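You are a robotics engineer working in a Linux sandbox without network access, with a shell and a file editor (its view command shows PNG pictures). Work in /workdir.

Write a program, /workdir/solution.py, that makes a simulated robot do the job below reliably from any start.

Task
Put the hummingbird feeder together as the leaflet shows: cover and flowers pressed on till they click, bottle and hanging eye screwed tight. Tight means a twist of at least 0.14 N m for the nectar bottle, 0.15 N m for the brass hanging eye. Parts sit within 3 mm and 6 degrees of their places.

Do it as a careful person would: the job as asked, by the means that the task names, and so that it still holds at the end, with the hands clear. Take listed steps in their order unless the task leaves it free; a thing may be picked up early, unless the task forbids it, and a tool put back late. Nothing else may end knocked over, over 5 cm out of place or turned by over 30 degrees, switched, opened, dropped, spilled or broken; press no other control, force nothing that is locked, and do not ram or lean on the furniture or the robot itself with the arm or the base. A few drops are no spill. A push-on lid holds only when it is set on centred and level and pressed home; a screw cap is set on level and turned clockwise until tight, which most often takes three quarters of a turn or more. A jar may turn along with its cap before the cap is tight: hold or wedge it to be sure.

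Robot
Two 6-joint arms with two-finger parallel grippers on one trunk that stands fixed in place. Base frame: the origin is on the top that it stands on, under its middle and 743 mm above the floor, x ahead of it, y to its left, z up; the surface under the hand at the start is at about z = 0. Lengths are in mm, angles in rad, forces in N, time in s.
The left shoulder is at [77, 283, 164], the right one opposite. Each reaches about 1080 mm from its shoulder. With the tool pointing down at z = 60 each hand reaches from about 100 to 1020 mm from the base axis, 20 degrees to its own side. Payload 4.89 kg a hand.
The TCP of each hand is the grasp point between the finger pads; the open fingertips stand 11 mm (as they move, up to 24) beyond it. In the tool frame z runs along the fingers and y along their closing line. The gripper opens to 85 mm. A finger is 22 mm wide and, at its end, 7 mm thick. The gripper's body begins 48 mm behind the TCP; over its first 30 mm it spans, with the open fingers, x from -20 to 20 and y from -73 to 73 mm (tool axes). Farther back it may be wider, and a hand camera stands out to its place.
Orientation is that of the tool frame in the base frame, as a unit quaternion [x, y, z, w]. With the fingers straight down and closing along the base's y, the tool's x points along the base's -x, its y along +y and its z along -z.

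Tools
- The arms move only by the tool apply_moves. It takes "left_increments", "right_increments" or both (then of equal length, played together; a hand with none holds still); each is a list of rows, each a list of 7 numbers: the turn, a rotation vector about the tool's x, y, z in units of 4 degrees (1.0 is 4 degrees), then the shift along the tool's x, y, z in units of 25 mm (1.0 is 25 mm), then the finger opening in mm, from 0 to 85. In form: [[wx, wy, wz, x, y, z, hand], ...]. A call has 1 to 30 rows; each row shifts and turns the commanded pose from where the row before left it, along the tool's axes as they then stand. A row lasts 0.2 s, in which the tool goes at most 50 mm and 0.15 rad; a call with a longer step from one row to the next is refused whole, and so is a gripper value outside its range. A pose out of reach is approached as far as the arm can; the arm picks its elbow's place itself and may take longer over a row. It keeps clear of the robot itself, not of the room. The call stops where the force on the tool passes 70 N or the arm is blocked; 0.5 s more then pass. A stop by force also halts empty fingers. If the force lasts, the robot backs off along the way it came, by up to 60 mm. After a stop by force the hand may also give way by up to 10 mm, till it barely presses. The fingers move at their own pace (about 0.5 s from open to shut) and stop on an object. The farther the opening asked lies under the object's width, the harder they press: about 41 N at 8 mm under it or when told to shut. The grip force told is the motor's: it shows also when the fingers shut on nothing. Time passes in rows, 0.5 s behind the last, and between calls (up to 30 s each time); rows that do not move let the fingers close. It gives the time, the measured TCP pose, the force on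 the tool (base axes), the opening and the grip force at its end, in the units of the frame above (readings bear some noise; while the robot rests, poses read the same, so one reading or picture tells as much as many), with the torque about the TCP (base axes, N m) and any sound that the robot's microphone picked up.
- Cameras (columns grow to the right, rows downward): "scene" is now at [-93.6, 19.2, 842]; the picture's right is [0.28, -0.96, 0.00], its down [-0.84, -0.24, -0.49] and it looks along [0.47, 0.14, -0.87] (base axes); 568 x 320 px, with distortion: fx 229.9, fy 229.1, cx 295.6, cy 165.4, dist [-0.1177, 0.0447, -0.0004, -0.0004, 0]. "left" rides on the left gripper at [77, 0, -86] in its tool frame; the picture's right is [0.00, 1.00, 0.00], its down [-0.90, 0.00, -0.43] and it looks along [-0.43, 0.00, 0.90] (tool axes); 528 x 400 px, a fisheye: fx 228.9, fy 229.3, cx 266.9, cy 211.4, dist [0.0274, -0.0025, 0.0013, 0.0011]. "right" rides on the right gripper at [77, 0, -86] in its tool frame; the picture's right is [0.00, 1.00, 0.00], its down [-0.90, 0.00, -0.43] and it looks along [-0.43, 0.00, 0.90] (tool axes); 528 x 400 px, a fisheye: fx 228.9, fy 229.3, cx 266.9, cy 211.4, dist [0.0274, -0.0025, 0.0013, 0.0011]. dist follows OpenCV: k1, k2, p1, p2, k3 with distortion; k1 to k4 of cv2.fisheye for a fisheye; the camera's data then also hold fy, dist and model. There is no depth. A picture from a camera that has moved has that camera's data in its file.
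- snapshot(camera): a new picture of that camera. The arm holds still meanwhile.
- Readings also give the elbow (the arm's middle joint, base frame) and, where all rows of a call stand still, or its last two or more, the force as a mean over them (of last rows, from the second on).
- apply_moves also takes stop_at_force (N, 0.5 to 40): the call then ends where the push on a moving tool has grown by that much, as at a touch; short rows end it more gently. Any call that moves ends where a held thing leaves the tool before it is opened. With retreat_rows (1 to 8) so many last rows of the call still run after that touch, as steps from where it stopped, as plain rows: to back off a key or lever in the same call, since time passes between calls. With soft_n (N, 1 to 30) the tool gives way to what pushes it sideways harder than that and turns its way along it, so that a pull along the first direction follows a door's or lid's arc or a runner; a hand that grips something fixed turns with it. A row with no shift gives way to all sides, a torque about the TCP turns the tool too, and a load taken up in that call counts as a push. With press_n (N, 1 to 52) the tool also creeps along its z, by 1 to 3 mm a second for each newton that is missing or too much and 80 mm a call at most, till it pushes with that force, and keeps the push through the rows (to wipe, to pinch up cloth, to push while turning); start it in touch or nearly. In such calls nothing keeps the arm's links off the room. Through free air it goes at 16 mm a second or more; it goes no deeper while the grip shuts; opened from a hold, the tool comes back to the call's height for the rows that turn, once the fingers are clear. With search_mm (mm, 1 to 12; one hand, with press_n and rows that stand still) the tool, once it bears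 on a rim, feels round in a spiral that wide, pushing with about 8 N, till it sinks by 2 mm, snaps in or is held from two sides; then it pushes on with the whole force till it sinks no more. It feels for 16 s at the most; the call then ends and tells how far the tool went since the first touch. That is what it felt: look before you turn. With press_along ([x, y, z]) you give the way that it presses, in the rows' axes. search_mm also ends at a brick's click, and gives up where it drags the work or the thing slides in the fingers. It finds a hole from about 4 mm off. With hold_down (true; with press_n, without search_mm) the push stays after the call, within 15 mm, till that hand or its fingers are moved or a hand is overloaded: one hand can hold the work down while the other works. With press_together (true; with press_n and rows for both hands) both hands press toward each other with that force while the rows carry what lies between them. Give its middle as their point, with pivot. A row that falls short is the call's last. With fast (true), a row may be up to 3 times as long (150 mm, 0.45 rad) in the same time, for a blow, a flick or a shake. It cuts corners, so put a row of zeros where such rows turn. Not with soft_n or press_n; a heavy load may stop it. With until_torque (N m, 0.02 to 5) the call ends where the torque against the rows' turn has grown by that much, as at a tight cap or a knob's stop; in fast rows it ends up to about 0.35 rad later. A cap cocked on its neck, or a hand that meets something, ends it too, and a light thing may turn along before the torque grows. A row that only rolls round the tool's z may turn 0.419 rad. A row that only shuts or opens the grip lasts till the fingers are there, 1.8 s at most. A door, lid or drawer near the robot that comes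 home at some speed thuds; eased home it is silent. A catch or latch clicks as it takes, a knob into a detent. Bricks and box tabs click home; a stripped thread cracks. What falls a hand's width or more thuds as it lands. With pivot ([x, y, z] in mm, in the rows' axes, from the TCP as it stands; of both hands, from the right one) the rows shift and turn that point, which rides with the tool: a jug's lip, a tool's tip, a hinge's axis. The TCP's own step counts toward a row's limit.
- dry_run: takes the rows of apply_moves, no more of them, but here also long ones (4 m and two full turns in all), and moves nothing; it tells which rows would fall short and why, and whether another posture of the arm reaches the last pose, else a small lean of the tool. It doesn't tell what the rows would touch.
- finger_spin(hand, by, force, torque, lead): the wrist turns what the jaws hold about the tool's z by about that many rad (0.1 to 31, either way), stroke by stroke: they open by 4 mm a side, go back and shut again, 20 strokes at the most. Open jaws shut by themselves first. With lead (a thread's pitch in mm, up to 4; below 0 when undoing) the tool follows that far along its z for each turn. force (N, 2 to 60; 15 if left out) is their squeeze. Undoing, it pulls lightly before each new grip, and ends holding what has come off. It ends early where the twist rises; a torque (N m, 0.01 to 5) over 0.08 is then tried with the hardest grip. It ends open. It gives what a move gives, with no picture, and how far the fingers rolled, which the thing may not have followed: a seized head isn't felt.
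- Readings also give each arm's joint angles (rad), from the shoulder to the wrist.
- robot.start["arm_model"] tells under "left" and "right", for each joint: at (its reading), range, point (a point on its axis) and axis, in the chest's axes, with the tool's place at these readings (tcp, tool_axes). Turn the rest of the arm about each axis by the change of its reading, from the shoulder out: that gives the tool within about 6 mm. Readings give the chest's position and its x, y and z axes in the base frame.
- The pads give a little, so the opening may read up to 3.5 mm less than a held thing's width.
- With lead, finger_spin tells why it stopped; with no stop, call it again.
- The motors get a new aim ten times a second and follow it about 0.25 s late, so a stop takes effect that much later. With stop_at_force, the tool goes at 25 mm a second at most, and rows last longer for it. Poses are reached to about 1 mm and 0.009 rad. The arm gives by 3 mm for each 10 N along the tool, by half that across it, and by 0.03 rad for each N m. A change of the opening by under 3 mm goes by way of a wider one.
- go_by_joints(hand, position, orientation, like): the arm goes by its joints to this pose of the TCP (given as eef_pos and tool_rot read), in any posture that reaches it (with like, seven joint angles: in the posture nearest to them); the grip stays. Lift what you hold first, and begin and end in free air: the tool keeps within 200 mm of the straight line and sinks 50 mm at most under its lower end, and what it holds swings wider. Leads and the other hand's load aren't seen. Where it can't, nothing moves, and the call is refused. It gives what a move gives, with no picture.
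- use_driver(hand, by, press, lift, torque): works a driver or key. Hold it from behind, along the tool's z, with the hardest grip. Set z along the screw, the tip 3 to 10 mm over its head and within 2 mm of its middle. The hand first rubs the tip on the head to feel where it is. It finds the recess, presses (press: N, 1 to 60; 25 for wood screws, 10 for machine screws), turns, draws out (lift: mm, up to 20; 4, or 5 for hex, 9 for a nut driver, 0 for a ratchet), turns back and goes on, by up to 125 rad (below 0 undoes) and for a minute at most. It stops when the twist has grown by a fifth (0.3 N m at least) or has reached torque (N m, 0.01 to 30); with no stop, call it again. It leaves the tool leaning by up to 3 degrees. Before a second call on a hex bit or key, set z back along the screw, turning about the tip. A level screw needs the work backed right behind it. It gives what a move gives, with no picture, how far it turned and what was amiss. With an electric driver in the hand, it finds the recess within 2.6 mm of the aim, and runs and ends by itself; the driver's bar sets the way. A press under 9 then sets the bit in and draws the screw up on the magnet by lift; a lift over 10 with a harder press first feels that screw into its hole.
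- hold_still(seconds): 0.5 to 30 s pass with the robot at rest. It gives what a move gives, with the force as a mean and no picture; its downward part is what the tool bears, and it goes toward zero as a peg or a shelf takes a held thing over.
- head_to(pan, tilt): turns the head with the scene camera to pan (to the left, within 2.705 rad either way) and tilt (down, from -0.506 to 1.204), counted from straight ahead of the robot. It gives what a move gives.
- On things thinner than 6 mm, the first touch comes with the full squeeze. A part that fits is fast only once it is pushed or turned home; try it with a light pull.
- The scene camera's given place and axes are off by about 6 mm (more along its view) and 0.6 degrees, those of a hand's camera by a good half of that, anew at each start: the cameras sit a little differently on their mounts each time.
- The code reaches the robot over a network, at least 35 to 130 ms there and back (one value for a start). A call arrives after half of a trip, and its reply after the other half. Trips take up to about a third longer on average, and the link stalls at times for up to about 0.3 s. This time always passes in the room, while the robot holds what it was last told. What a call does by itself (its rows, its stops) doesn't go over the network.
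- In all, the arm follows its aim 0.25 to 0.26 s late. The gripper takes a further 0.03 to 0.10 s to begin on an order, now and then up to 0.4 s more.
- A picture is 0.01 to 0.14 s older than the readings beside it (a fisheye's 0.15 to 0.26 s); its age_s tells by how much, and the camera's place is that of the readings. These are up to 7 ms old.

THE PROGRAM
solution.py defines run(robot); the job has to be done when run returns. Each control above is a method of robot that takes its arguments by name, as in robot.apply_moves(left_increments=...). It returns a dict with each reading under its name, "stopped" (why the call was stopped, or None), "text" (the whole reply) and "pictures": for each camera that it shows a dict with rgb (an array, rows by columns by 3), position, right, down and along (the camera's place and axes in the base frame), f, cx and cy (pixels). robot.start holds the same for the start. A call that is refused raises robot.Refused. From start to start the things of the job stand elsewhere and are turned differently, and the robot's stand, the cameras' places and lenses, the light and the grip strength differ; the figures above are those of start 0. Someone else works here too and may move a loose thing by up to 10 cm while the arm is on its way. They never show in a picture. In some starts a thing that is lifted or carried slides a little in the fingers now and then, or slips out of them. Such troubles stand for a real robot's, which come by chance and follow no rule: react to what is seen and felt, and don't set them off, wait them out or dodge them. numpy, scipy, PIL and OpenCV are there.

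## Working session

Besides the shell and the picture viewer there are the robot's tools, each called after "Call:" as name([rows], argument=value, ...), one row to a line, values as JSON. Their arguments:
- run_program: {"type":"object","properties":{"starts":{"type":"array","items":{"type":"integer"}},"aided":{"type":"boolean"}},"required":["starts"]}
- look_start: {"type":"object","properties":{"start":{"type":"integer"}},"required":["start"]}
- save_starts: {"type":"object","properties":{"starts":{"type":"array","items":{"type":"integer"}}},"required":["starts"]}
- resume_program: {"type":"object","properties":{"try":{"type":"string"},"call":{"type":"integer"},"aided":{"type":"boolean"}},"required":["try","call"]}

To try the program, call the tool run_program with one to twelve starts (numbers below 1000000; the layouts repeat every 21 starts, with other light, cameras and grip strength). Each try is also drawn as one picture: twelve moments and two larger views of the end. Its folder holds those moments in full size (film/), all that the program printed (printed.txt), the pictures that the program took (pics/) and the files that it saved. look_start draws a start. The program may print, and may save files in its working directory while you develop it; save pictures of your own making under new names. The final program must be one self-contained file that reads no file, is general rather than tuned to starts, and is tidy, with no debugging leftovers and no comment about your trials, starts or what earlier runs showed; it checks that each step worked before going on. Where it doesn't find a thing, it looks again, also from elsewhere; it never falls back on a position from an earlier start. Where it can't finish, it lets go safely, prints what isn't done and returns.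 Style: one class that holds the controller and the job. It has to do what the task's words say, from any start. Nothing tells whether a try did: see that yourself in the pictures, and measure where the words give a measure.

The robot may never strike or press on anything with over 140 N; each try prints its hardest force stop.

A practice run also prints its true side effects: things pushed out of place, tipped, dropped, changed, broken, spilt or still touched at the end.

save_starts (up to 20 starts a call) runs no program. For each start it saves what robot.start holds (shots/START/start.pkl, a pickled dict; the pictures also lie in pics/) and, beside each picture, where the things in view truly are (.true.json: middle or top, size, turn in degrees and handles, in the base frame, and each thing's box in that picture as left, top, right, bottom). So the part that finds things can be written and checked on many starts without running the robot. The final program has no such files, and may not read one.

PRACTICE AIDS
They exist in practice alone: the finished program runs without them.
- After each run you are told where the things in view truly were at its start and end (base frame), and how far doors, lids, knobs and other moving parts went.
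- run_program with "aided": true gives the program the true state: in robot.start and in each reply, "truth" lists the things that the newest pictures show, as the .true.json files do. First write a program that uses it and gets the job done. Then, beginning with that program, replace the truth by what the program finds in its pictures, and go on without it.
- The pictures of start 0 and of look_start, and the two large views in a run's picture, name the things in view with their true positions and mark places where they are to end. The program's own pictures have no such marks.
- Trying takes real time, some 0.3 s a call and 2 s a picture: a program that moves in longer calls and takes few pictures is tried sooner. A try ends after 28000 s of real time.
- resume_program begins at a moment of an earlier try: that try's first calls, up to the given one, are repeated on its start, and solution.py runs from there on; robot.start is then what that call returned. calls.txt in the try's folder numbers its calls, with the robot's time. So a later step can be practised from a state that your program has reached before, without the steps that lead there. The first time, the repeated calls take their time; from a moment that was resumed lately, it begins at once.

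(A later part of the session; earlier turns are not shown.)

```bash
cd /workdir && for s in 0 2 3 6 8 10 12 14; do echo "== $s"; grep -v "  low\|  tw" runs/043_start$s/log.txt | sed -n '/DROP eye/,/RESULT eye/p' | grep -v " feeder \|held" | cut -c1-140 | head -34; done
```

```text
== 0
577s r765 c258 p58 DROP eye -0.9
Trying again: the hanging eye slipped out of the fingers
588s r776 c264 p59  rec eye 1 True (435.4 332.6 13.6) tilt105 moved24.3 err(0.2 0.2 -0.1) t104 dyaw-1
591s r783 c266 p60  rec eye 2 True (434.5 332.8 13.6) tilt105 moved0.9 err(1.8 0.2 -0.1) t104 dyaw5
599s r793 c269 p61  rec eye 3 True (433.7 332.4 13.6) tilt105 moved0.9 err(-0.3 -0.1 -0.1) t104 dyaw2
603s r799 c271 p62  rec eye 3 True (434.1 332.3 13.6) tilt105 moved0.4 err(0.5 -0.2 -0.1) t104 dyaw3
608s r806 c273 p63  rec eye 3 True (434.0 332.4 13.6) tilt105 moved0.1 err(-0.4 -0.1 -0.1) t104 dyaw1
613s r813 c275 p64  rec eye 3 True (434.4 332.3 13.6) tilt105 moved0.4 err(0.5 -0.2 -0.1) t104 dyaw2
618s r822 c277 p65  rec eye 3 True (434.3 332.3 13.6) tilt105 moved0.1 err(-0.3 -0.1 -0.1) t104 dyaw0
Trying again: the hanging eye does not show clearly
627s r830 c279 p66  rec eye 1 True (435.4 333.0 13.6) tilt105 moved1.3 err(0.6 0.6 -0.1) t104 dyaw-0
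631s r836 c281 p67  rec eye 2 True (433.5 332.6 13.6) tilt105 moved1.9 err(0.1 0.0 -0.1) t104 dyaw3
636s r844 c283 p68  rec eye 3 True (433.6 332.6 13.6) tilt105 moved0.1 err(-0.0 0.0 -0.1) t104 dyaw3
647s r851 c288 p68 GRIP eye right w28.8 lean7 roll0.6 (0.2 0.0 20.1)
671s r876 c297 p69 PUT eye (472.5 -54.5 7.9) tilt53
675s r882 c299 p70  rec eye 1 True (457.1 -53.0 13.6) tilt105 moved15.4 err(-0.4 -1.0 -0.1) t104 dyaw2
680s r888 c301 p71  rec eye 2 True (457.3 -53.0 13.6) tilt105 moved0.2 err(-0.3 -1.1 -0.1) t104 dyaw2
690s r901 c304 p72  rec eye 3 True (457.2 -53.3 13.6) tilt105 moved0.3 err(-0.3 -1.0 -0.1) t104 dyaw1
Trying again: the fingers did not shut on the hanging eye
712s r920 c315 p73  rec eye 1 True (451.4 -78.8 13.6) tilt105 moved26.2 err(0.3 0.1 -0.1) t104 dyaw-3
717s r926 c317 p74  rec eye 2 True (451.6 -78.6 13.6) tilt105 moved0.3 err(0.5 0.2 -0.1) t104 dyaw-3
731s r939 c320 p75  rec eye 3 True (451.5 -78.6 13.6) tilt105 moved0.1 err(0.5 0.3 -0.1) t104 dyaw-4
741s r945 c325 p75 GRIP eye right w28.0 lean52 roll1.7 (-7.5 0.0 22.0)
760s r964 c333 p76 PUT eye (454.5 -56.5 0.1) tilt0
762s r968 c335 p77  rec eye 1 True (453.0 -63.3 -0.0) tilt0 moved7.0 err(-1.0 0.7 -0.7) t0 dyaw-5
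769s r975 c338 p78  rec eye 2 True (453.2 -63.7 -0.0) tilt0 moved0.4 err(-0.8 0.3 -0.7) t0 dyaw-4
780s r983 c345 p78 GRIP eye right w5.9 lean0 roll-0.8 (0.9 0.0 13.2)
782s r986 c346 p78 NOTE REFETCHED eye
797s r1003 c354 p79 PUT eye (408.0 -91.0 0.4) tilt0
797s r1003 c354 p79 NOTE RESULT eye True
== 2
== 3
== 6
134s r235 c45 p16 DROP eye -0.9
Trying again: the hanging eye slipped out of the fingers
152s r252 c52 p17  rec eye 1 True (165.5 192.9 13.6) tilt105 moved19.8 err(0.7 -1.2 -0.1) t104 dyaw-1
165s r264 c56 p18  rec eye 2 True (165.4 192.7 13.6) tilt105 moved0.2 err(0.4 -0.2 -0.1) t104 dyaw2
170s r271 c59 p19  rec eye 3 True (165.4 192.5 13.6) tilt105 moved0.1 err(0.0 0.9 -0.1) t104 dyaw5
Trying again: the fingers did not shut on the hanging eye
188s r289 c69 p20  rec eye 1 True (162.2 187.2 13.6) tilt105 moved6.2 err(-5.0 4.9 -6.1) t83 dyaw26
193s r297 c71 p21  rec eye 2 True (173.0 194.9 13.6) tilt105 moved13.3 err(-30.2 -7.3 -6.1) t83 dyaw-10
Trying again: no room to grip the hanging eye
206s r314 c74 p22  rec bottle 1 True (155.7 108.6 0.0) tilt0 moved2.0 err(-0.3 0.6 0.0) t0
210s r321 c77 p23  rec bottle 2 True (156.3 108.7 0.0) tilt0 moved0.7 err(0.3 0.7 0.0) t0
222s r332 c85 p23 GRIP bottle right w5.8 lean0 roll-0.1 (-0.1 0.0 9.0)
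243s r357 c96 p24 PUT bottle (152.2 54.8 -0.3) tilt0
249s r367 c98 p25  rec eye 1 True (170.5 177.3 13.6) tilt105 moved17.7 err(1.0 0.0 -0.1) t104 dyaw-1
253s r372 c100 p26  rec eye 2 True (170.5 177.2 13.6) tilt105 moved0.1 err(0.9 0.0 -0.1) t104 dyaw-1
261s r382 c103 p27  rec eye 3 True (170.4 177.0 13.6) tilt105 moved0.2 err(0.7 0.3 -0.1) t104 dyaw1
275s r392 c112 p27 GRIP eye right w28.1 lean52 roll-0.4 (-7.0 0.0 21.0)
300s r423 c122 p28 PUT eye (151.9 167.1 0.4) tilt0
308s r433 c125 p29  rec eye 1 True (146.7 172.0 -0.0) tilt0 moved7.2 err(-0.3 1.0 -0.7) t0 dyaw-3
318s r444 c129 p30  rec eye 2 True (147.2 172.1 0.0) tilt0 moved0.6 err(0.2 1.1 -0.7) t0 dyaw-4
329s r452 c135 p30 GRIP eye right w6.4 lean0 roll-0.4 (0.5 0.0 12.3)
331s r454 c136 p30 NOTE REFETCHED eye
349s r479 c144 p31 PUT eye (518.4 -44.0 0.2) tilt0
349s r479 c144 p31 NOTE RESULT eye True
641s r805 c291 p57 DROP eye -0.9
Trying again: the hanging eye slipped out of the fingers
654s r817 c297 p58  rec eye 1 True (540.8 -26.5 13.6) tilt105 moved18.1 err(1.3 0.3 -0.1) t101 dyaw-1
659s r823 c299 p59  rec eye 2 True (540.8 -26.2 13.6) tilt105 moved0.3 err(1.2 1.0 -0.1) t101 dyaw-2
664s r830 c302 p60  rec eye 3 True (540.8 -26.2 13.6) tilt105 moved0.1 err(1.3 1.1 -0.1) t101 dyaw-2
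Trying again: the fingers did not shut on the hanging eye
683s r848 c314 p61  rec eye 1 True (547.3 -46.5 13.6) tilt105 moved21.3 err(1.7 -0.8 -0.1) t104 dyaw2
688s r855 c316 p62  rec eye 2 True (546.0 -45.8 13.6) tilt105 moved1.5 err(0.4 0.1 -0.1) t104 dyaw2
694s r865 c319 p63  rec eye 3 True (546.9 -46.7 13.6) tilt105 moved1.4 err(1.4 0.2 -0.1) t104 dyaw-1
705s r872 c324 p63 GRIP eye right w28.2 lean30 roll-0.6 (7.0 0.0 21.5)
== 8
146s r258 c48 p16 DROP eye -0.9
Trying again: the hanging eye slipped out of the fingers
161s r277 c54 p17  rec eye 1 True (185.4 294.1 -0.0) tilt0 moved30.9 err(-3.6 17.1 14.3) t104 dyaw-15
165s r283 c56 p18  rec eye 2 True (184.7 293.6 -0.0) tilt0 moved0.9 err(-4.3 16.6 14.3) t104 dyaw11
Trying again: the fingers did not shut on the hanging eye
204s r325 c69 p19  rec eye 1 False (184.7 293.6 -0.0) tilt0 moved0.0 err(-7.3 15.6 14.3) t104 dyaw4
207s r331 c71 p20  rec eye 1 True (183.2 299.2 13.6) tilt105 moved5.7 err(-1.4 0.9 -0.1) t104 dyaw2
214s r344 c73 p21  rec eye 2 True (183.2 298.6 13.6) tilt105 moved0.6 err(-1.3 0.4 -0.1) t104 dyaw2
225s r358 c77 p22  rec eye 3 True (183.7 298.6 13.6) tilt105 moved0.4 err(-1.1 0.2 -0.1) t104 dyaw2
234s r366 c81 p22 GRIP eye right w28.1 lean52 roll-2.4 (-7.4 0.0 22.5)
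254s r392 c88 p23 PUT eye (225.3 202.3 -0.5) tilt0
256s r397 c90 p24  rec eye 1 True (226.1 196.1 -0.0) tilt0 moved6.3 err(1.1 0.1 -0.7) t0 dyaw2
261s r405 c93 p25  rec eye 2 True (226.1 195.8 -0.0) tilt0 moved0.3 err(1.1 -0.2 -0.7) t0 dyaw4
269s r411 c97 p25 GRIP eye right w6.1 lean0 roll-0.8 (0.1 0.0 12.7)
272s r413 c98 p25 NOTE REFETCHED eye
288s r434 c105 p26 PUT eye (509.0 -68.0 0.5) tilt0
288s r434 c105 p26 NOTE RESULT eye True
== 10
132s r240 c45 p16 DROP eye 0.9
134s r242 c46 p16 NOTE right hand out of reach, approached as far as the arm can: row 6 (row 6: joint 3 at its end (1 is at the shoulder); s
Trying again: the hanging eye slipped out of the fingers
138s r246 c49 p16 NOTE right hand out of reach, approached as far as the arm can: row 1 (row 1: joint 3 at its end (1 is at the shoulder); s
142s r253 c51 p17  rec eye 1 True (369.0 351.3 13.6) tilt105 moved17.7 err(-0.9 -1.4 -0.1) t104 dyaw4
152s r264 c54 p18  rec eye 2 True (369.2 351.9 13.6) tilt105 moved0.6 err(-0.6 -1.1 -0.1) t104 dyaw4
160s r273 c57 p19  rec eye 3 True (369.2 352.3 13.6) tilt105 moved0.4 err(-0.6 -0.8 -0.1) t104 dyaw3
169s r281 c61 p19 GRIP eye right w28.4 lean7 roll-0.8 (-0.3 0.0 20.8)
Trying again: the hanging eye slipped out of the fingers
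178s r295 c66 p20  rec eye 1 True (386.4 354.6 13.6) tilt105 moved11.6 err(0.0 -1.2 -0.1) t104 dyaw4
186s r304 c68 p21  rec eye 2 True (386.4 354.9 13.6) tilt105 moved0.3 err(-0.0 -1.3 -0.1) t104 dyaw3
192s r316 c70 p22  rec eye 3 True (386.2 355.1 13.6) tilt105 moved0.3 err(-0.2 -1.3 -0.1) t104 dyaw3
203s r325 c75 p22 GRIP eye right w28.5 lean7 roll-0.9 (-0.3 0.0 20.6)
221s r349 c83 p23 PUT eye (496.1 141.6 8.1) tilt53
224s r355 c85 p24  rec eye 1 True (508.5 133.4 13.6) tilt105 moved14.9 err(-0.6 -0.1 -0.1) t104 dyaw3
230s r362 c87 p25  rec eye 2 True (508.9 134.2 13.6) tilt105 moved0.9 err(-0.6 -0.7 -0.1) t104 dyaw-1
235s r369 c89 p26  rec eye 3 True (508.9 134.2 13.6) tilt105 moved0.0 err(-0.6 -0.6 -0.1) t104 dyaw-0
Trying again: the fingers did not shut on the hanging eye
258s r388 c101 p27  rec eye 1 True (504.6 158.3 -0.0) tilt0 moved24.5 err(-16.4 11.3 14.3) t105 dyaw33
262s r394 c104 p28  rec eye 2 True (500.4 154.4 13.6) tilt105 moved5.7 err(-0.1 0.6 -0.1) t105 dyaw1
271s r405 c107 p29  rec eye 3 True (500.3 154.4 13.6) tilt105 moved0.1 err(-0.2 0.6 -0.1) t105 dyaw0
Trying again: the fingers did not shut on the hanging eye
290s r424 c115 p30  rec eye 1 True (496.4 135.2 13.6) tilt105 moved19.6 err(0.0 -0.5 -0.1) t101 dyaw3
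294s r433 c117 p31  rec eye 2 True (496.2 136.0 13.6) tilt105 moved0.8 err(-0.2 0.8 -0.1) t101 dyaw4
301s r444 c119 p32  rec eye 3 True (495.8 135.4 13.6) tilt105 moved0.7 err(-0.6 0.3 -0.1) t101 dyaw4
Trying again: the fingers did not shut on the hanging eye
319s r460 c127 p33  rec eye 1 True (487.6 131.2 13.6) tilt105 moved9.2 err(-2.1 5.9 -6.1) t82 dyaw26
328s r471 c130 p34  rec eye 2 True (489.2 132.2 13.6) tilt105 moved2.0 err(-1.7 9.1 -6.1) t82 dyaw32
335s r483 c132 p35  rec eye 3 False (489.2 132.2 13.6) tilt105 moved0.0 err(-1.7 9.1 -6.1) t82 dyaw32
Trying again: the hanging eye is no longer where it was
343s r494 c134 p36  rec eye 1 True (488.3 138.6 -0.0) tilt0 moved6.4 err(-20.7 3.6 8.3) t82 dyaw-36
348s r501 c137 p37  rec eye 2 True (492.8 135.4 0.0) tilt0 moved5.5 err(-16.2 0.4 8.3) t82 dyaw-38
Trying again: the fingers did not shut on the hanging eye
370s r519 c147 p38  rec eye 1 True (487.4 117.9 13.6) tilt105 moved18.3 err(-1.5 -1.9 -0.1) t104 dyaw-1
== 12
127s r243 c42 p16 DROP eye -0.9
Trying again: the hanging eye slipped out of the fingers
138s r257 c48 p17  rec eye 1 True (496.7 200.7 13.6) tilt105 moved21.3 err(1.7 0.3 -0.1) t104 dyaw-1
141s r264 c50 p18  rec eye 2 True (496.3 200.4 13.6) tilt105 moved0.5 err(1.2 0.0 -0.1) t104 dyaw-1
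152s r275 c54 p19  rec eye 3 True (496.3 200.4 13.6) tilt105 moved0.0 err(1.2 0.1 -0.1) t104 dyaw-1
Trying again: the fingers did not shut on the hanging eye
174s r298 c64 p20  rec eye 1 True (476.5 207.3 13.6) tilt105 moved20.9 err(2.1 -0.3 -0.1) t104 dyaw2
181s r306 c66 p21  rec eye 2 True (474.9 207.2 13.6) tilt105 moved1.7 err(1.4 -0.4 -0.1) t104 dyaw5
192s r318 c69 p22  rec eye 3 True (474.9 207.2 13.6) tilt105 moved0.0 err(1.3 -0.4 -0.1) t104 dyaw5
Trying again: the fingers did not shut on the hanging eye
218s r346 c81 p23  rec eye 1 True (481.1 228.4 13.6) tilt105 moved22.1 err(11.1 25.7 -0.1) t105 dyaw31
225s r358 c83 p24  rec eye 2 True (485.0 237.5 13.6) tilt105 moved9.9 err(0.5 0.1 -0.1) t105 dyaw-0
230s r366 c85 p25  rec eye 3 True (484.8 237.4 13.6) tilt105 moved0.2 err(1.2 0.1 -0.1) t105 dyaw2
Trying again: the fingers did not shut on the hanging eye
250s r387 c94 p26  rec eye 1 True (475.4 263.8 0.0) tilt0 moved28.0 err(3.4 19.8 14.3) t104 dyaw39
254s r394 c97 p27  rec eye 1 True (470.5 265.3 13.6) tilt105 moved5.2 err(1.2 -0.1 -0.1) t104 dyaw-1
262s r405 c100 p28  rec eye 2 True (469.4 266.0 13.6) tilt105 moved1.3 err(0.0 0.5 -0.1) t104 dyaw-1
Trying again: the fingers did not shut on the hanging eye
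286s r426 c112 p29  rec eye 1 True (446.7 268.6 13.6) tilt105 moved22.8 err(0.3 0.4 -0.1) t104 dyaw8
291s r433 c114 p30  rec eye 2 False (446.7 268.6 13.6) tilt105 moved0.0 err(0.3 0.4 -0.1) t104 dyaw8
300s r444 c117 p31  rec eye 3 True (455.4 270.3 13.6) tilt105 moved8.8 err(1.9 0.7 -0.1) t104 dyaw-12
306s r453 c119 p32  rec eye 3 False (455.4 270.3 13.6) tilt105 moved0.0 err(1.9 0.7 -0.1) t104 dyaw-12
Trying again: the hanging eye is no longer where it was
334s r485 c128 p36 CAL left (0.5 1.0 -0.3) (-1.2 -0.4 -1.5) err(-0.6 -1.2 0.0) t0 dyaw0
345s r497 c131 p37  rec eye 1 True (451.5 270.2 13.6) tilt105 moved3.9 err(1.1 0.9 -0.1) t104 dyaw-3
348s r505 c133 p38  rec eye 2 True (448.5 268.7 13.6) tilt105 moved3.4 err(0.3 -0.1 -0.1) t104 dyaw3
356s r516 c136 p39  rec eye 3 True (448.6 268.7 13.6) tilt105 moved0.1 err(0.3 -0.1 -0.1) t104 dyaw2
Trying again: the fingers did not shut on the hanging eye
379s r538 c145 p40  rec eye 1 True (452.7 285.4 13.6) tilt105 moved17.2 err(0.4 0.1 -0.1) t104 dyaw4
384s r546 c147 p41  rec eye 2 True (452.1 284.9 13.6) tilt105 moved0.8 err(-0.4 -0.5 -0.1) t104 dyaw3
393s r559 c149 p42  rec eye 3 True (452.1 284.9 13.6) tilt105 moved0.1 err(-0.3 -0.5 -0.1) t104 dyaw3
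Trying again: the fingers did not shut on the hanging eye
411s r577 c157 p43  rec eye 1 True (460.6 303.6 13.6) tilt105 moved20.5 err(0.2 0.2 -0.1) t104 dyaw2
416s r587 c159 p44  rec eye 2 True (459.4 302.8 13.6) tilt105 moved1.4 err(-0.2 -0.1 -0.1) t104 dyaw5
== 14
513s r689 c236 p54 DROP eye -0.9
Trying again: the hanging eye slipped out of the fingers
524s r702 c242 p55  rec eye 1 True (463.2 32.4 13.6) tilt105 moved18.3 err(1.1 -0.4 -0.1) t104 dyaw-4
528s r711 c244 p56  rec eye 2 True (463.0 32.0 13.6) tilt105 moved0.4 err(0.9 -0.5 -0.1) t104 dyaw-5
535s r719 c247 p57  rec eye 3 True (463.0 32.0 13.6) tilt105 moved0.1 err(0.8 -0.4 -0.1) t104 dyaw-5
Trying again: the fingers did not shut on the hanging eye
551s r733 c256 p58  rec eye 1 True (470.9 18.2 13.6) tilt105 moved16.0 err(0.9 -0.7 -0.1) t104 dyaw4
555s r738 c258 p59  rec eye 2 True (471.2 17.6 13.6) tilt105 moved0.6 err(0.8 0.5 -0.1) t104 dyaw-1
560s r745 c260 p60  rec eye 3 True (470.8 17.9 13.6) tilt105 moved0.5 err(0.7 -0.5 -0.1) t104 dyaw3
572s r753 c266 p60 GRIP eye right w27.9 lean41 roll-0.4 (6.9 0.0 21.6)
Trying again: the hanging eye turned in the fingers
611s r793 c286 p62 PUT eye (443.2 10.9 0.7) tilt0
614s r797 c288 p63  rec eye 1 True (446.4 18.3 -0.0) tilt0 moved8.1 err(0.4 0.3 -0.7) t0 dyaw3
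619s r803 c291 p64  rec eye 2 True (446.3 18.3 -0.0) tilt0 moved0.2 err(0.3 0.3 -0.7) t0 dyaw1
628s r810 c296 p64 GRIP eye right w5.9 lean0 roll-0.9 (-0.0 0.0 12.8)
630s r812 c297 p64 NOTE REFETCHED eye
648s r832 c307 p65 PUT eye (382.8 -9.9 0.7) tilt0
648s r832 c307 p65 NOTE RESULT eye True
```

```bash
cd /workdir && grep -v "  low\|  tw\| feeder " runs/043_start2/log.txt | cut -c1-150 | head -70; tail -12 runs/043_start3/printed.txt | cut -c1-200
```

```text
91s r177 c32 p14 CAL right (-0.6 -0.4 1.1) (1.9 1.0 3.7) err(-0.3 0.8 0.0) t0 dyaw0
91s r206 c32 p14 SURVEY [] dis(359,153) lea(637,371 y-105) blo(306,-65) cov(305,336) roo(367,550) cup(189,416) bot(499,-3) flo(196,-129) flo(402,-126)
118s r225 c36 p15  rec cup 1 True (190.2 421.0 -0.0) tilt0 moved5.4 err(0.2 0.0 -0.0) t0
136s r241 c43 p15 NOTE drag cup (188.7 415.8 0.0) (238.5 434.0 -0.0)
139s r246 c45 p16  rec cup 1 True (194.6 422.2 -0.0) tilt0 moved45.4 err(0.6 0.2 -0.0) t0
145s r255 c48 p17  rec cup 2 True (194.3 422.4 -0.0) tilt0 moved0.3 err(0.3 0.4 -0.0) t0
155s r263 c53 p17 GRIP cup right w47.1 lean23 roll1.8 (0.3 0.0 14.6)
158s r268 c55 p18  held cup shift (-0.5 -0.0 -0.5) deg (0.0 -0.0 -0.0) err(-0.0 0.2 -0.3) t0
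172s r284 c60 p18 PUT cup (198.4 59.8 0.7) tilt0
177s r293 c62 p19  rec cup 1 True (198.7 60.6 0.0) tilt0 moved0.8 err(-0.3 0.6 0.0) t0
179s r297 c64 p20  rec cup 2 True (198.8 60.5 0.0) tilt0 moved0.2 err(-0.2 0.5 0.0) t0
187s r304 c68 p20 GRIP cup right w47.1 lean0 roll0.0 (-0.4 0.0 10.9)
189s r307 c69 p20 NOTE REFETCHED cup
189s r310 c70 p21  held cup shift (-0.5 -0.0 0.1) deg (0.0 0.0 -0.0) err(0.2 0.2 0.2) t0
205s r330 c77 p21 PUT cup (415.3 -59.7 -0.2) tilt0
208s r335 c79 p22  rec cup 1 True (415.0 -59.8 0.0) tilt0 moved0.3 err(-0.0 0.2 0.0) t0
210s r341 c81 p23  rec cup 2 True (415.0 -59.9 -0.0) tilt0 moved0.1 err(-0.0 0.1 -0.0) t0
219s r348 c86 p23 GRIP cup right w46.3 lean0 roll-0.0 (-0.6 0.0 11.1)
221s r350 c87 p23 DROP cup 1.0
Trying again: the ant moat cup slipped out of the fingers
236s r365 c93 p24  rec cup 1 True (399.5 -83.9 -0.0) tilt0 moved16.6 err(0.5 0.1 -0.0) t0
240s r371 c96 p25  rec cup 2 True (399.6 -83.9 -0.0) tilt0 moved0.1 err(0.6 0.1 -0.0) t0
249s r377 c100 p25 GRIP cup right w46.7 lean0 roll0.3 (4.7 0.0 10.8)
251s r380 c101 p25 NOTE REFETCHED cup
251s r382 c102 p26  held cup shift (-0.4 0.0 1.2) deg (0.0 0.0 -0.0) err(0.7 0.4 -0.9) t0
264s r394 c108 p26 PUT cup (415.9 -60.0 -1.1) tilt0
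264s r394 c108 p26 NOTE RESULT cup True
266s r398 c110 p27  rec bottle 1 False (499.4 -3.3 0.0) tilt0 moved0.0 err(-96.6 -62.3 70.0) t90
270s r403 c112 p28  rec bottle 1 False (499.4 -3.3 0.0) tilt0 moved0.0 err(-96.6 -62.3 70.0) t90
277s r414 c115 p29  rec bottle 1 True (528.0 -6.5 26.0) tilt90 moved28.7 err(-2.1 4.2 -0.0) t90
282s r421 c117 p30  rec bottle 2 True (516.6 6.4 26.0) tilt90 moved17.2 err(-0.7 2.4 -0.0) t90
286s r428 c120 p31  rec bottle 3 True (518.5 3.8 26.0) tilt90 moved3.2 err(0.2 1.1 0.0) t90
293s r435 c124 p31 GRIP bottle right w53.4 lean1 roll0.1 (-0.5 0.0 9.3)
Trying again: the nectar bottle turned in the fingers
298s r445 c127 p32  held bottle shift (-5.8 -0.1 23.7) deg (-0.0 -16.4 -0.1) err(0.9 0.2 0.1) t73
316s r463 c136 p32 PUT bottle (509.0 18.9 8.6) tilt29
319s r467 c138 p33  rec bottle 1 False (509.0 18.9 8.6) tilt29 moved0.0 err(-75.4 -36.3 66.8) t90
322s r471 c140 p34  rec bottle 1 False (509.0 18.9 8.6) tilt29 moved0.0 err(-75.4 -36.3 66.8) t90
327s r479 c142 p35  rec bottle 1 False (509.0 18.9 8.6) tilt29 moved0.0 err(-75.4 -36.3 66.8) t90
396s r662 c165 p45 SURVEY [] dis(359,153) lea(637,371 y-105) blo(306,-64) cov(304,335) roo(367,551) cup(416,-61) flo(196,-130) flo(268,-179) flo(200,1
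Trying again: the nectar bottle had to be searched for
432s r683 c168 p46  rec bottle 1 False (546.9 39.9 26.0) tilt90 moved0.0 err(7.8 5.6 0.0) t90
434s r686 c170 p47  rec bottle 1 False (546.9 39.9 26.0) tilt90 moved0.0 err(7.8 5.6 0.0) t90
440s r692 c172 p48  rec bottle 1 True (538.0 37.2 26.0) tilt90 moved9.2 err(-0.1 1.2 0.0) t90
446s r698 c174 p49  rec bottle 2 True (547.6 38.0 26.0) tilt90 moved9.6 err(8.2 4.4 -0.0) t90
448s r704 c176 p50  rec bottle 3 True (547.7 38.0 26.0) tilt90 moved0.2 err(8.3 4.4 -0.0) t90
458s r710 c181 p50 GRIP bottle right w52.4 lean12 roll-0.1 (0.1 0.0 9.3)
461s r717 c183 p51  held bottle shift (0.9 0.0 3.4) deg (0.0 -0.0 0.1) err(8.4 4.2 -3.1) t90
479s r732 c188 p51 PUT bottle (479.7 3.4 13.0) tilt57
481s r736 c190 p52  rec bottle 1 False (479.7 3.4 13.0) tilt57 moved0.0 err(-6.6 -4.6 39.6) t90
484s r740 c192 p53  rec bottle 1 True (483.8 7.9 26.0) tilt90 moved6.1 err(11.8 6.4 -0.0) t90
488s r745 c194 p54  rec bottle 2 True (480.9 4.8 26.0) tilt90 moved4.3 err(8.4 4.0 -0.0) t90
491s r749 c196 p55  rec bottle 3 True (479.0 8.5 26.0) tilt90 moved4.2 err(9.1 3.0 -0.0) t90
499s r755 c200 p55 GRIP bottle right w51.7 lean11 roll-0.1 (0.4 0.0 9.6)
502s r763 c202 p56  held bottle shift (-2.4 0.2 11.0) deg (0.0 -0.0 -0.3) err(9.7 4.5 -10.6) t90
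517s r777 c209 p56 PUT bottle (503.3 15.6 15.0) tilt34
519s r780 c211 p57  rec bottle 1 False (503.3 15.6 15.0) tilt34 moved0.0 err(-46.8 -22.0 68.8) t90
522s r784 c213 p58  rec bottle 1 False (503.3 15.6 15.0) tilt34 moved0.0 err(-46.8 -22.0 68.8) t90
527s r789 c215 p59  rec bottle 1 True (518.8 24.1 26.0) tilt90 moved17.7 err(7.6 4.2 -0.0) t90
532s r794 c217 p60  rec bottle 2 True (520.7 21.9 26.0) tilt90 moved2.9 err(8.5 3.7 -0.0) t90
534s r798 c219 p61  rec bottle 3 True (520.5 22.4 26.0) tilt90 moved0.5 err(8.5 4.0 0.0) t90
544s r805 c225 p61 GRIP bottle right w52.2 lean1 roll-0.0 (0.1 0.0 9.4)
548s r812 c227 p62  held bottle shift (0.0 0.0 0.0) deg (0.0 0.0 0.2) err(8.7 4.6 -0.5) t90
561s r826 c232 p62 PUT bottle (489.8 9.0 15.8) tilt45
563s r829 c234 p63  rec bottle 1 False (489.8 9.0 15.8) tilt45 moved0.0 err(-16.8 -12.5 57.4) t90
566s r832 c236 p64  rec bottle 1 False (489.8 9.0 15.8) tilt45 moved0.0 err(-16.8 -12.5 57.4) t90
571s r838 c238 p65  rec bottle 1 True (487.0 14.8 26.0) tilt90 moved6.5 err(-0.6 15.3 0.0) t90
575s r844 c240 p66  rec bottle 2 True (485.7 3.3 26.0) tilt90 moved11.6 err(-0.2 1.3 0.0) t90
578s r850 c242 p67  rec bottle 3 True (489.0 13.9 26.0) tilt90 moved11.1 err(9.0 1.5 -0.0) t90
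581s r855 c244 p68  rec bottle 3 True (487.0 12.2 26.0) tilt90 moved2.6 err(7.9 -2.0 -0.0) t90
    room = self.room(hand, poses, margin, opening)
  File "solution.py", line 886, in room
    return np.minimum(self.room_for_arm(hand, poses, self.bulk(hand, opening, 18.0)),
                      ~~~~~~~~~~~~~~~~~^^^^^^^^^^^^^^^^^^^^^^^^^^^^^^^^^^^^^^^^^^^^^
  File "solution.py", line 873, in room_for_arm
    arm, tool = link_balls(links[:, 2:]), placed_balls(poses, balls)
                ~~~~~~~~~~^^^^^^^^^^^^^^
  File "solution.py", line 402, in link_balls
    return np.concatenate([centres, radii], -1).reshape(links.shape[:-2] + (-1, 4))
           ~~~~~~~~~~~~~~~~~~~~~~~~~~~~~~~~~~~~~~~~~~~~^^^^^^^^^^^^^^^^^^^^^^^^^^^^
ValueError: cannot reshape array of size 0 into shape (0,newaxis,4)
```

```bash
cd /workdir && grep -v "  low\|  tw" runs/043_start14/log.txt | cut -c1-150 | tail -50; tail -25 runs/043_start14/printed.txt | cut -c1-220
```

```text
450s r616 c209 p49 NOTE RESULT bottle True
455s r626 c211 p50  rec eye 1 True (116.3 20.7 0.0) tilt0 moved1.2 err(-0.7 -0.3 -0.7) t0 dyaw-4
465s r635 c214 p51  rec eye 2 True (116.4 20.7 -0.0) tilt0 moved0.2 err(-0.6 -0.3 -0.7) t0 dyaw-4
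475s r642 c219 p51 GRIP eye right w6.2 lean34 roll-0.2 (0.3 0.0 17.9)
477s r647 c221 p52  held eye shift (0.0 -0.1 -0.0) deg (0.0 -0.0 0.1) err(0.4 -0.7 -0.4) t0 dyaw0
496s r666 c227 p52 PUT eye (442.8 10.8 0.1) tilt0
499s r673 c229 p53  rec eye 1 True (443.7 10.8 -0.0) tilt0 moved0.8 err(0.7 -0.2 -0.7) t0 dyaw2
502s r681 c231 p54  rec eye 2 True (443.3 10.9 0.0) tilt0 moved0.4 err(0.3 -0.1 -0.7) t0 dyaw-1
511s r687 c235 p54 GRIP eye right w5.9 lean0 roll-0.4 (-0.5 0.0 12.9)
513s r689 c236 p54 DROP eye -0.9
Trying again: the hanging eye slipped out of the fingers
524s r702 c242 p55  rec eye 1 True (463.2 32.4 13.6) tilt105 moved18.3 err(1.1 -0.4 -0.1) t104 dyaw-4
528s r711 c244 p56  rec eye 2 True (463.0 32.0 13.6) tilt105 moved0.4 err(0.9 -0.5 -0.1) t104 dyaw-5
535s r719 c247 p57  rec eye 3 True (463.0 32.0 13.6) tilt105 moved0.1 err(0.8 -0.4 -0.1) t104 dyaw-5
Trying again: the fingers did not shut on the hanging eye
551s r733 c256 p58  rec eye 1 True (470.9 18.2 13.6) tilt105 moved16.0 err(0.9 -0.7 -0.1) t104 dyaw4
555s r738 c258 p59  rec eye 2 True (471.2 17.6 13.6) tilt105 moved0.6 err(0.8 0.5 -0.1) t104 dyaw-1
560s r745 c260 p60  rec eye 3 True (470.8 17.9 13.6) tilt105 moved0.5 err(0.7 -0.5 -0.1) t104 dyaw3
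572s r753 c266 p60 GRIP eye right w27.9 lean41 roll-0.4 (6.9 0.0 21.6)
574s r757 c268 p61  held eye shift (-0.1 0.0 0.2) deg (-0.0 0.0 -0.1) err(0.3 -0.2 -0.2) t103 dyaw3
Trying again: the hanging eye turned in the fingers
592s r776 c277 p62  held eye shift (-3.0 0.0 4.1) deg (-0.0 27.5 0.0) err(2.7 -6.7 -5.6) t6 dyaw20
611s r793 c286 p62 PUT eye (443.2 10.9 0.7) tilt0
614s r797 c288 p63  rec eye 1 True (446.4 18.3 -0.0) tilt0 moved8.1 err(0.4 0.3 -0.7) t0 dyaw3
619s r803 c291 p64  rec eye 2 True (446.3 18.3 -0.0) tilt0 moved0.2 err(0.3 0.3 -0.7) t0 dyaw1
628s r810 c296 p64 GRIP eye right w5.9 lean0 roll-0.9 (-0.0 0.0 12.8)
630s r812 c297 p64 NOTE REFETCHED eye
630s r814 c298 p65  held eye shift (-0.2 -0.1 -0.5) deg (-0.0 0.0 0.0) err(0.3 -0.4 -0.2) t1 dyaw-1
648s r832 c307 p65 PUT eye (382.8 -9.9 0.7) tilt0
648s r832 c307 p65 NOTE RESULT eye True
651s r836 c309 p66  rec cup 1 False (362.4 -68.9 0.1) tilt0 moved0.0 err(194.4 432.0 740.1) t0
654s r840 c311 p67  rec cup 1 False (362.4 -68.9 0.1) tilt0 moved0.0 err(194.4 432.0 740.1) t0
660s r845 c313 p68  rec cup 1 False (362.4 -68.9 0.1) tilt0 moved0.0 err(194.4 432.0 740.1) t0
Trying again: the feeder is not to be seen
Trying again: the feeder is not to be seen
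Trying again: the feeder is not to be seen
786s r1237 c351 p86 SURVEY ['cup'] dis(253,121) lea(-181,191 y57) blo(400,264) cov(153,-79) roo(-108,-118) flo(332,4) flo(183,250) flo(322,361) flo(49
Trying again: the ant moat cup had to be searched for
Trying again: the feeder is not to be seen
Trying again: the feeder is not to be seen
Trying again: the feeder is not to be seen
943s r1711 c389 p104 SURVEY ['cup'] dis(253,121) lea(-181,191 y57) blo(399,264) cov(153,-79) roo(-107,-117) flo(183,250) flo(332,4) flo(322,361) flo(4
Trying again: no ant moat cup was found
Trying again: the feeder is not to be seen
Trying again: the feeder is not to be seen
Trying again: the feeder is not to be seen
1100s r2085 c427 p122 SURVEY ['cup'] dis(253,121) lea(-181,191 y57) blo(398,264) cov(154,-78) roo(-106,-118) flo(182,250) flo(333,4) flo(322,361) flo(
Trying again: no ant moat cup was found
Trying again: the feeder is not to be seen
Trying again: the feeder is not to be seen
While setting a part down: no free spot for the rain roof
Trying again: no free spot for the rain roof
While setting a part down: no free spot for the rain roof
While setting a part down: no free spot for the rain roof
While setting a part down: no free spot for the rain roof
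Trying again: the ant moat cup slipped out of the fingers
Trying again: the nectar bottle slipped out of the fingers
Trying again: the hanging eye slipped out of the fingers
Trying again: the fingers did not shut on the hanging eye
Trying again: the hanging eye turned in the fingers
Trying again: the feeder is not to be seen
Trying again: the feeder is not to be seen
Trying again: the feeder is not to be seen
Trying again: the ant moat cup had to be searched for
Trying again: the feeder is not to be seen
Trying again: the feeder is not to be seen
Trying again: the feeder is not to be seen
Trying again: no ant moat cup was found
Trying again: the feeder is not to be seen
Trying again: the feeder is not to be seen
Trying again: the feeder is not to be seen
Trying again: no ant moat cup was found
Trying again: the feeder is not to be seen
Trying again: the feeder is not to be seen
capped
```

```bash
cd /workdir && cat src/d_arm.py | sed -n 1,175p
```

```text
# ---------------------------------------------------------------- arms

SIDE, OTHER = {"left": 1.0, "right": -1.0}, {"left": "right", "right": "left"}
UPPER_ARM, FOREARM, WRIST_OFFSET, WRIST_LINK, TOOL_LENGTH = 425.0, 392.0, 134.0, 100.0, 242.0
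ROLL_LIMIT, PARKING_RADIUS, PARKING_HEIGHT, HOVER, SQUEEZE = 2.95, 490.0, 540.0, 75.0, 22.0
CAMERA = frame([77.0, 0.0, -86.2], np.array([[0, 1, 0], [-0.9026, 0, -0.4305], [-0.4305, 0, 0.9026]]).T)
CAMERA_SLANT = 0.445
YAWS = np.arange(24) * np.pi / 12
# Where each hand's camera looks over the table from: x, y and the way it faces.
LOOKOUTS = {"right": [(20, -170, 1.9), (130, -150, 2.0), (430, -200, 0.2), (420, 60, 0.3), (260, 140, 1.0)],
            "left": [(420, 230, -0.2), (420, 560, 0.0)]}
MAST = np.array([[0, 0, -20, 0, 0, 20, 48], [-95, 0, 100, 60, 0, 100, 30], [0, 0, 100, -160, 0, 840, 20]], float)


def fingertip(opening):
    """How far the fingertips stand beyond the TCP at this opening."""
    return float(np.sqrt(57.5 ** 2 - (opening / 2 - 5.7) ** 2) - 33.0)


def fingertip_over(spot, yaw, lean):
    """Tool pose with the lowest edge of the shut fingertips 9 mm over a spot."""
    axes = fingers_down(yaw, lean)
    return frame(spot + 9 * UP - axes @ [11 * np.sign(lean), 0, fingertip(0)], axes)


def hand_balls(opening):
    """The gripper and its camera as balls (x, y, z, radius) in the tool frame."""
    tip, half = fingertip(opening), opening / 2
    balls = [(0, 0, -68, 22), (0, 0, -100, 40), (80, 0, -97, 20), (55, 0, -112, 15), (-45, 0, -100, 21)]
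    for side in (-1, 1):
        balls += [(x, side * (half + 3.5), tip - z, 3.5) for x in (-7.5, 0, 7.5) for z in (3.5, 10)]
        balls += [(x, side * (half + 5), tip - z, 5.5) for x in (-5.5, 5.5) for z in (18, 28)]
        balls += [(0, side * (half + 13), tip - 42, 14), (0, side * (half + 16), tip - 58, 17),
                  (0, side * (38 + half / 3), -68, 22), (0, side * 30, -75, 24)]
    return np.array(balls, float)


def arm_plane(shoulder, side, position, tool_z):
    """Forward and inward directions of the arm's plane and the direction of the last wrist link."""
    reach = position - TOOL_LENGTH * tool_z - shoulder
    radius = np.maximum(np.hypot(reach[..., 0], reach[..., 1]), WRIST_OFFSET + 1e-3)
    azimuth = np.arctan2(reach[..., 1], reach[..., 0]) + side * np.arcsin(WRIST_OFFSET / radius)
    forward, inward = heading(azimuth), heading(azimuth - side * np.pi / 2)
    return forward, inward, side * np.cross(inward, tool_z)


def roll_of(shoulder, side, poses):
    """Angle of the last joint, counted anticlockwise from above when the fingers point down."""
    tool_x, tool_z = poses[..., :3, 0], poses[..., :3, 2]
    link = unit(arm_plane(shoulder, side, poses[..., :3, 3], tool_z)[2])
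    return np.arctan2((np.cross(link, tool_x) * tool_z).sum(-1), -(link * tool_x).sum(-1))


def poses_with_roll(shoulder, side, position, tool_z, roll):
    link = unit(arm_plane(shoulder, side, position, tool_z)[2])
    tool_x = np.cross(tool_z, link) * np.sin(roll)[:, None] - link * np.cos(roll)[:, None]
    poses = np.tile(np.eye(4), (len(roll), 1, 1))
    poses[:, :3] = np.stack([tool_x, np.cross(tool_z, tool_x), tool_z, position], -1)
    return poses


def arm_links(shoulder, side, poses):
    """Elbow-up solution for each pose: the links as capsules (end, end, radius), and if it exists."""
    position, tool_z = poses[:, :3, 3], poses[:, :3, 2]
    forward, inward, link = arm_plane(shoulder, side, position, tool_z)
    wrist3 = position - TOOL_LENGTH * tool_z
    wrist2 = wrist3 - WRIST_LINK * unit(link)
    wrist1 = wrist2 - (WRIST_OFFSET - 7) * inward
    out, up = ((wrist1 - shoulder) * forward).sum(-1), wrist1[:, 2] - shoulder[2]
    bend = np.arccos(np.clip((out ** 2 + up ** 2 - UPPER_ARM ** 2 - FOREARM ** 2) / (2 * UPPER_ARM * FOREARM), -1, 1))
    pitch = np.arctan2(out, up) - np.arctan2(FOREARM * np.sin(bend), UPPER_ARM + FOREARM * np.cos(bend))
    elbow = shoulder + UPPER_ARM * (np.sin(pitch)[:, None] * forward + np.cos(pitch)[:, None] * UP)
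    wrist_angle = pitch + bend + np.arctan2(link[:, 2], (link * forward).sum(-1))
    exists = ((np.linalg.norm((wrist3 - shoulder)[:, :2], axis=1) > WRIST_OFFSET + 25) & (bend > 0.35) & (bend < 2.8)
              & (pitch > -1.3) & (wrist_angle > -0.9) & (wrist_angle < 4.4) & (forward[:, 0] > -0.97)
              & (np.linalg.norm(link, axis=1) > 0.4) & (abs(roll_of(shoulder, side, poses)) < ROLL_LIMIT))
    top = np.broadcast_to(shoulder, position.shape)
    links = [(top - 150 * UP, top + 10 * UP, 68), (top, top + 150 * inward, 64),
             (top + 138 * inward, elbow + 138 * inward, 52), (elbow + 150 * inward, elbow, 62),
             (elbow + 7 * inward, wrist1, 46), (wrist1 - 15 * inward, wrist2, 44),
             (wrist2 - 20 * unit(link), wrist3, 44), (wrist3 - 10 * tool_z, position - 120 * tool_z, 42)]
    return np.stack([np.column_stack([a, b, np.full(len(a), r)]) for a, b, r in links], 1), exists


def link_balls(links):
    steps = np.linspace(0, 1, 8)[:, None]
    centres = links[..., None, :3] * (1 - steps) + links[..., None, 3:6] * steps
    radii = np.broadcast_to(links[..., None, 6:], centres.shape[:-1] + (1,))
    return np.concatenate([centres, radii], -1).reshape(links.shape[:-2] + (-1, 4))


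def placed_balls(poses, balls):
    centres = np.einsum("nij,kj->nki", poses[:, :3, :3], balls[:, :3]) + poses[:, None, :3, 3]
    return np.concatenate([centres, np.broadcast_to(balls[:, 3:], centres.shape[:2] + (1,))], -1)


def capsule_room(balls, capsules):
    """Least room between the balls (n, k, 4) and the capsules ((n,) m, 7), for each n."""
    start, span = capsules[..., None, :, :3], capsules[..., None, :, 3:6] - capsules[..., None, :, :3]
    offset = balls[:, :, None, :3] - start
    along = np.clip((offset * span).sum(-1) / ((span * span).sum(-1) + 1e-9), 0, 1)
    room = np.linalg.norm(offset - along[..., None] * span, axis=-1) - capsules[..., None, :, 6] - balls[:, :, 3:]
    return room.min((1, 2))



def straight(start, end, step=20.0, swing=0.12):
    """Poses along the straight way between two frames, the first left out."""
    shift, rotation = end[:3, 3] - start[:3, 3], turn_vector(end[:3, :3] @ start[:3, :3].T)
    count = int(max(np.linalg.norm(shift) / step, np.linalg.norm(rotation) / swing)) + 1
    return np.array([frame(start[:3, 3] + shift * part, turn(rotation * part) @ start[:3, :3])
                     for part in np.arange(1, count + 1) / count])


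def swept(shoulder, side, corners, step):
    """Poses along legs that are even in radius, bearing, height, roll and lean, eased at each corner."""
    def poses_at(rows):
        position = shoulder * [1, 1, 0] + rows[:, :1] * heading(rows[:, 1]) + rows[:, 2:3] * UP
        return poses_with_roll(shoulder, side, position, unit(rows[:, 4:]), rows[:, 3])

    legs = [corners[:1]]
    for a, b in zip(corners[:-1], corners[1:]):
        trial = poses_at(np.linspace(a, b, 9))
        shifts = np.linalg.norm(np.diff(trial[:, :3, 3], axis=0), axis=1)
        swings = Rotation.from_matrix(trial[1:, :3, :3] @ trial[:-1, :3, :3].transpose(0, 2, 1)).magnitude()
        length = 8 * max(shifts.max() / step, swings.max() / 0.125)
        if length > 0.01:
            pace = np.array([0.3, 0.6] + [1.0] * int(max(np.ceil(length - 1.8), 0)) + [0.6, 0.3, 0.0])
            legs.append(a + np.cumsum(pace)[:, None] / pace.sum() * (b - a))
    return poses_at(np.vstack(legs))


def routes(shoulder, side, start, goal, step):
    """Ways between two poses, the shortest first: direct, over a height, drawn in or out, and by corners picked at random."""
    ends = []
    for pose in (start, goal):
        reach = pose[:3, 3] - shoulder
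        ends.append([np.hypot(*reach[:2]), np.arctan2(reach[1], reach[0]), pose[2, 3], roll_of(shoulder, side, pose),
                     *pose[:3, 2]])
    a, b = np.array(ends)
    yield swept(shoulder, side, np.array([a, b]), step)
    top = max(a[2], b[2])
    for radius, height in itertools.product((None, a[0], b[0], 300, 480, 600), top + np.array([0, 40, 90, 160, 260, 360])):
        corners = np.array([a, a, a, b, b, b])
        corners[1:5, 2] = height
        if radius:
            corners[2:4, 0] = radius
        yield swept(shoulder, side, corners, step)
    random = np.random.default_rng(0)
    for _ in range(160):
        corners = np.array([a, a, a, b, b, b])
        corners[1:5, :4] += random.normal(size=(4, 4)) * np.outer([1, 2, 2, 1], [25, 0.08, 15, 0.3]) + [0, 0, 25, 0]
        corners[2:4, 0] = random.uniform(220, 600)
        corners[2:4, 2] = random.uniform(min(a[2], b[2]), top + 300)
        yield swept(shoulder, side, corners, step)


def passable(poses, room_at):
    """Whether a way is clear, or at least no tighter than its ends are. Tries a few of its poses first."""
    for some in (np.concatenate([poses[:-1:5], poses[-1:]]), poses):
        room = room_at(some)
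        from_ends = np.linalg.norm(some[:, None, :3, 3] - some[[0, -1], :3, 3], axis=-1)
        if (room < np.minimum(room[[0, -1]] - 1.5 + 0.1 * from_ends, 0).min(1)).any():
            return False
    return True


def view_poses(target, distance, slant):
    """Tool poses all round a point, with the hand's camera aimed at it, slant from straight down."""
    all_axes = [fingers_down(yaw, slant - CAMERA_SLANT) for yaw in YAWS]
    return np.array([frame(target - axes @ (distance * CAMERA[:3, 2] + CAMERA[:3, 3]), axes) for axes in all_axes])
```

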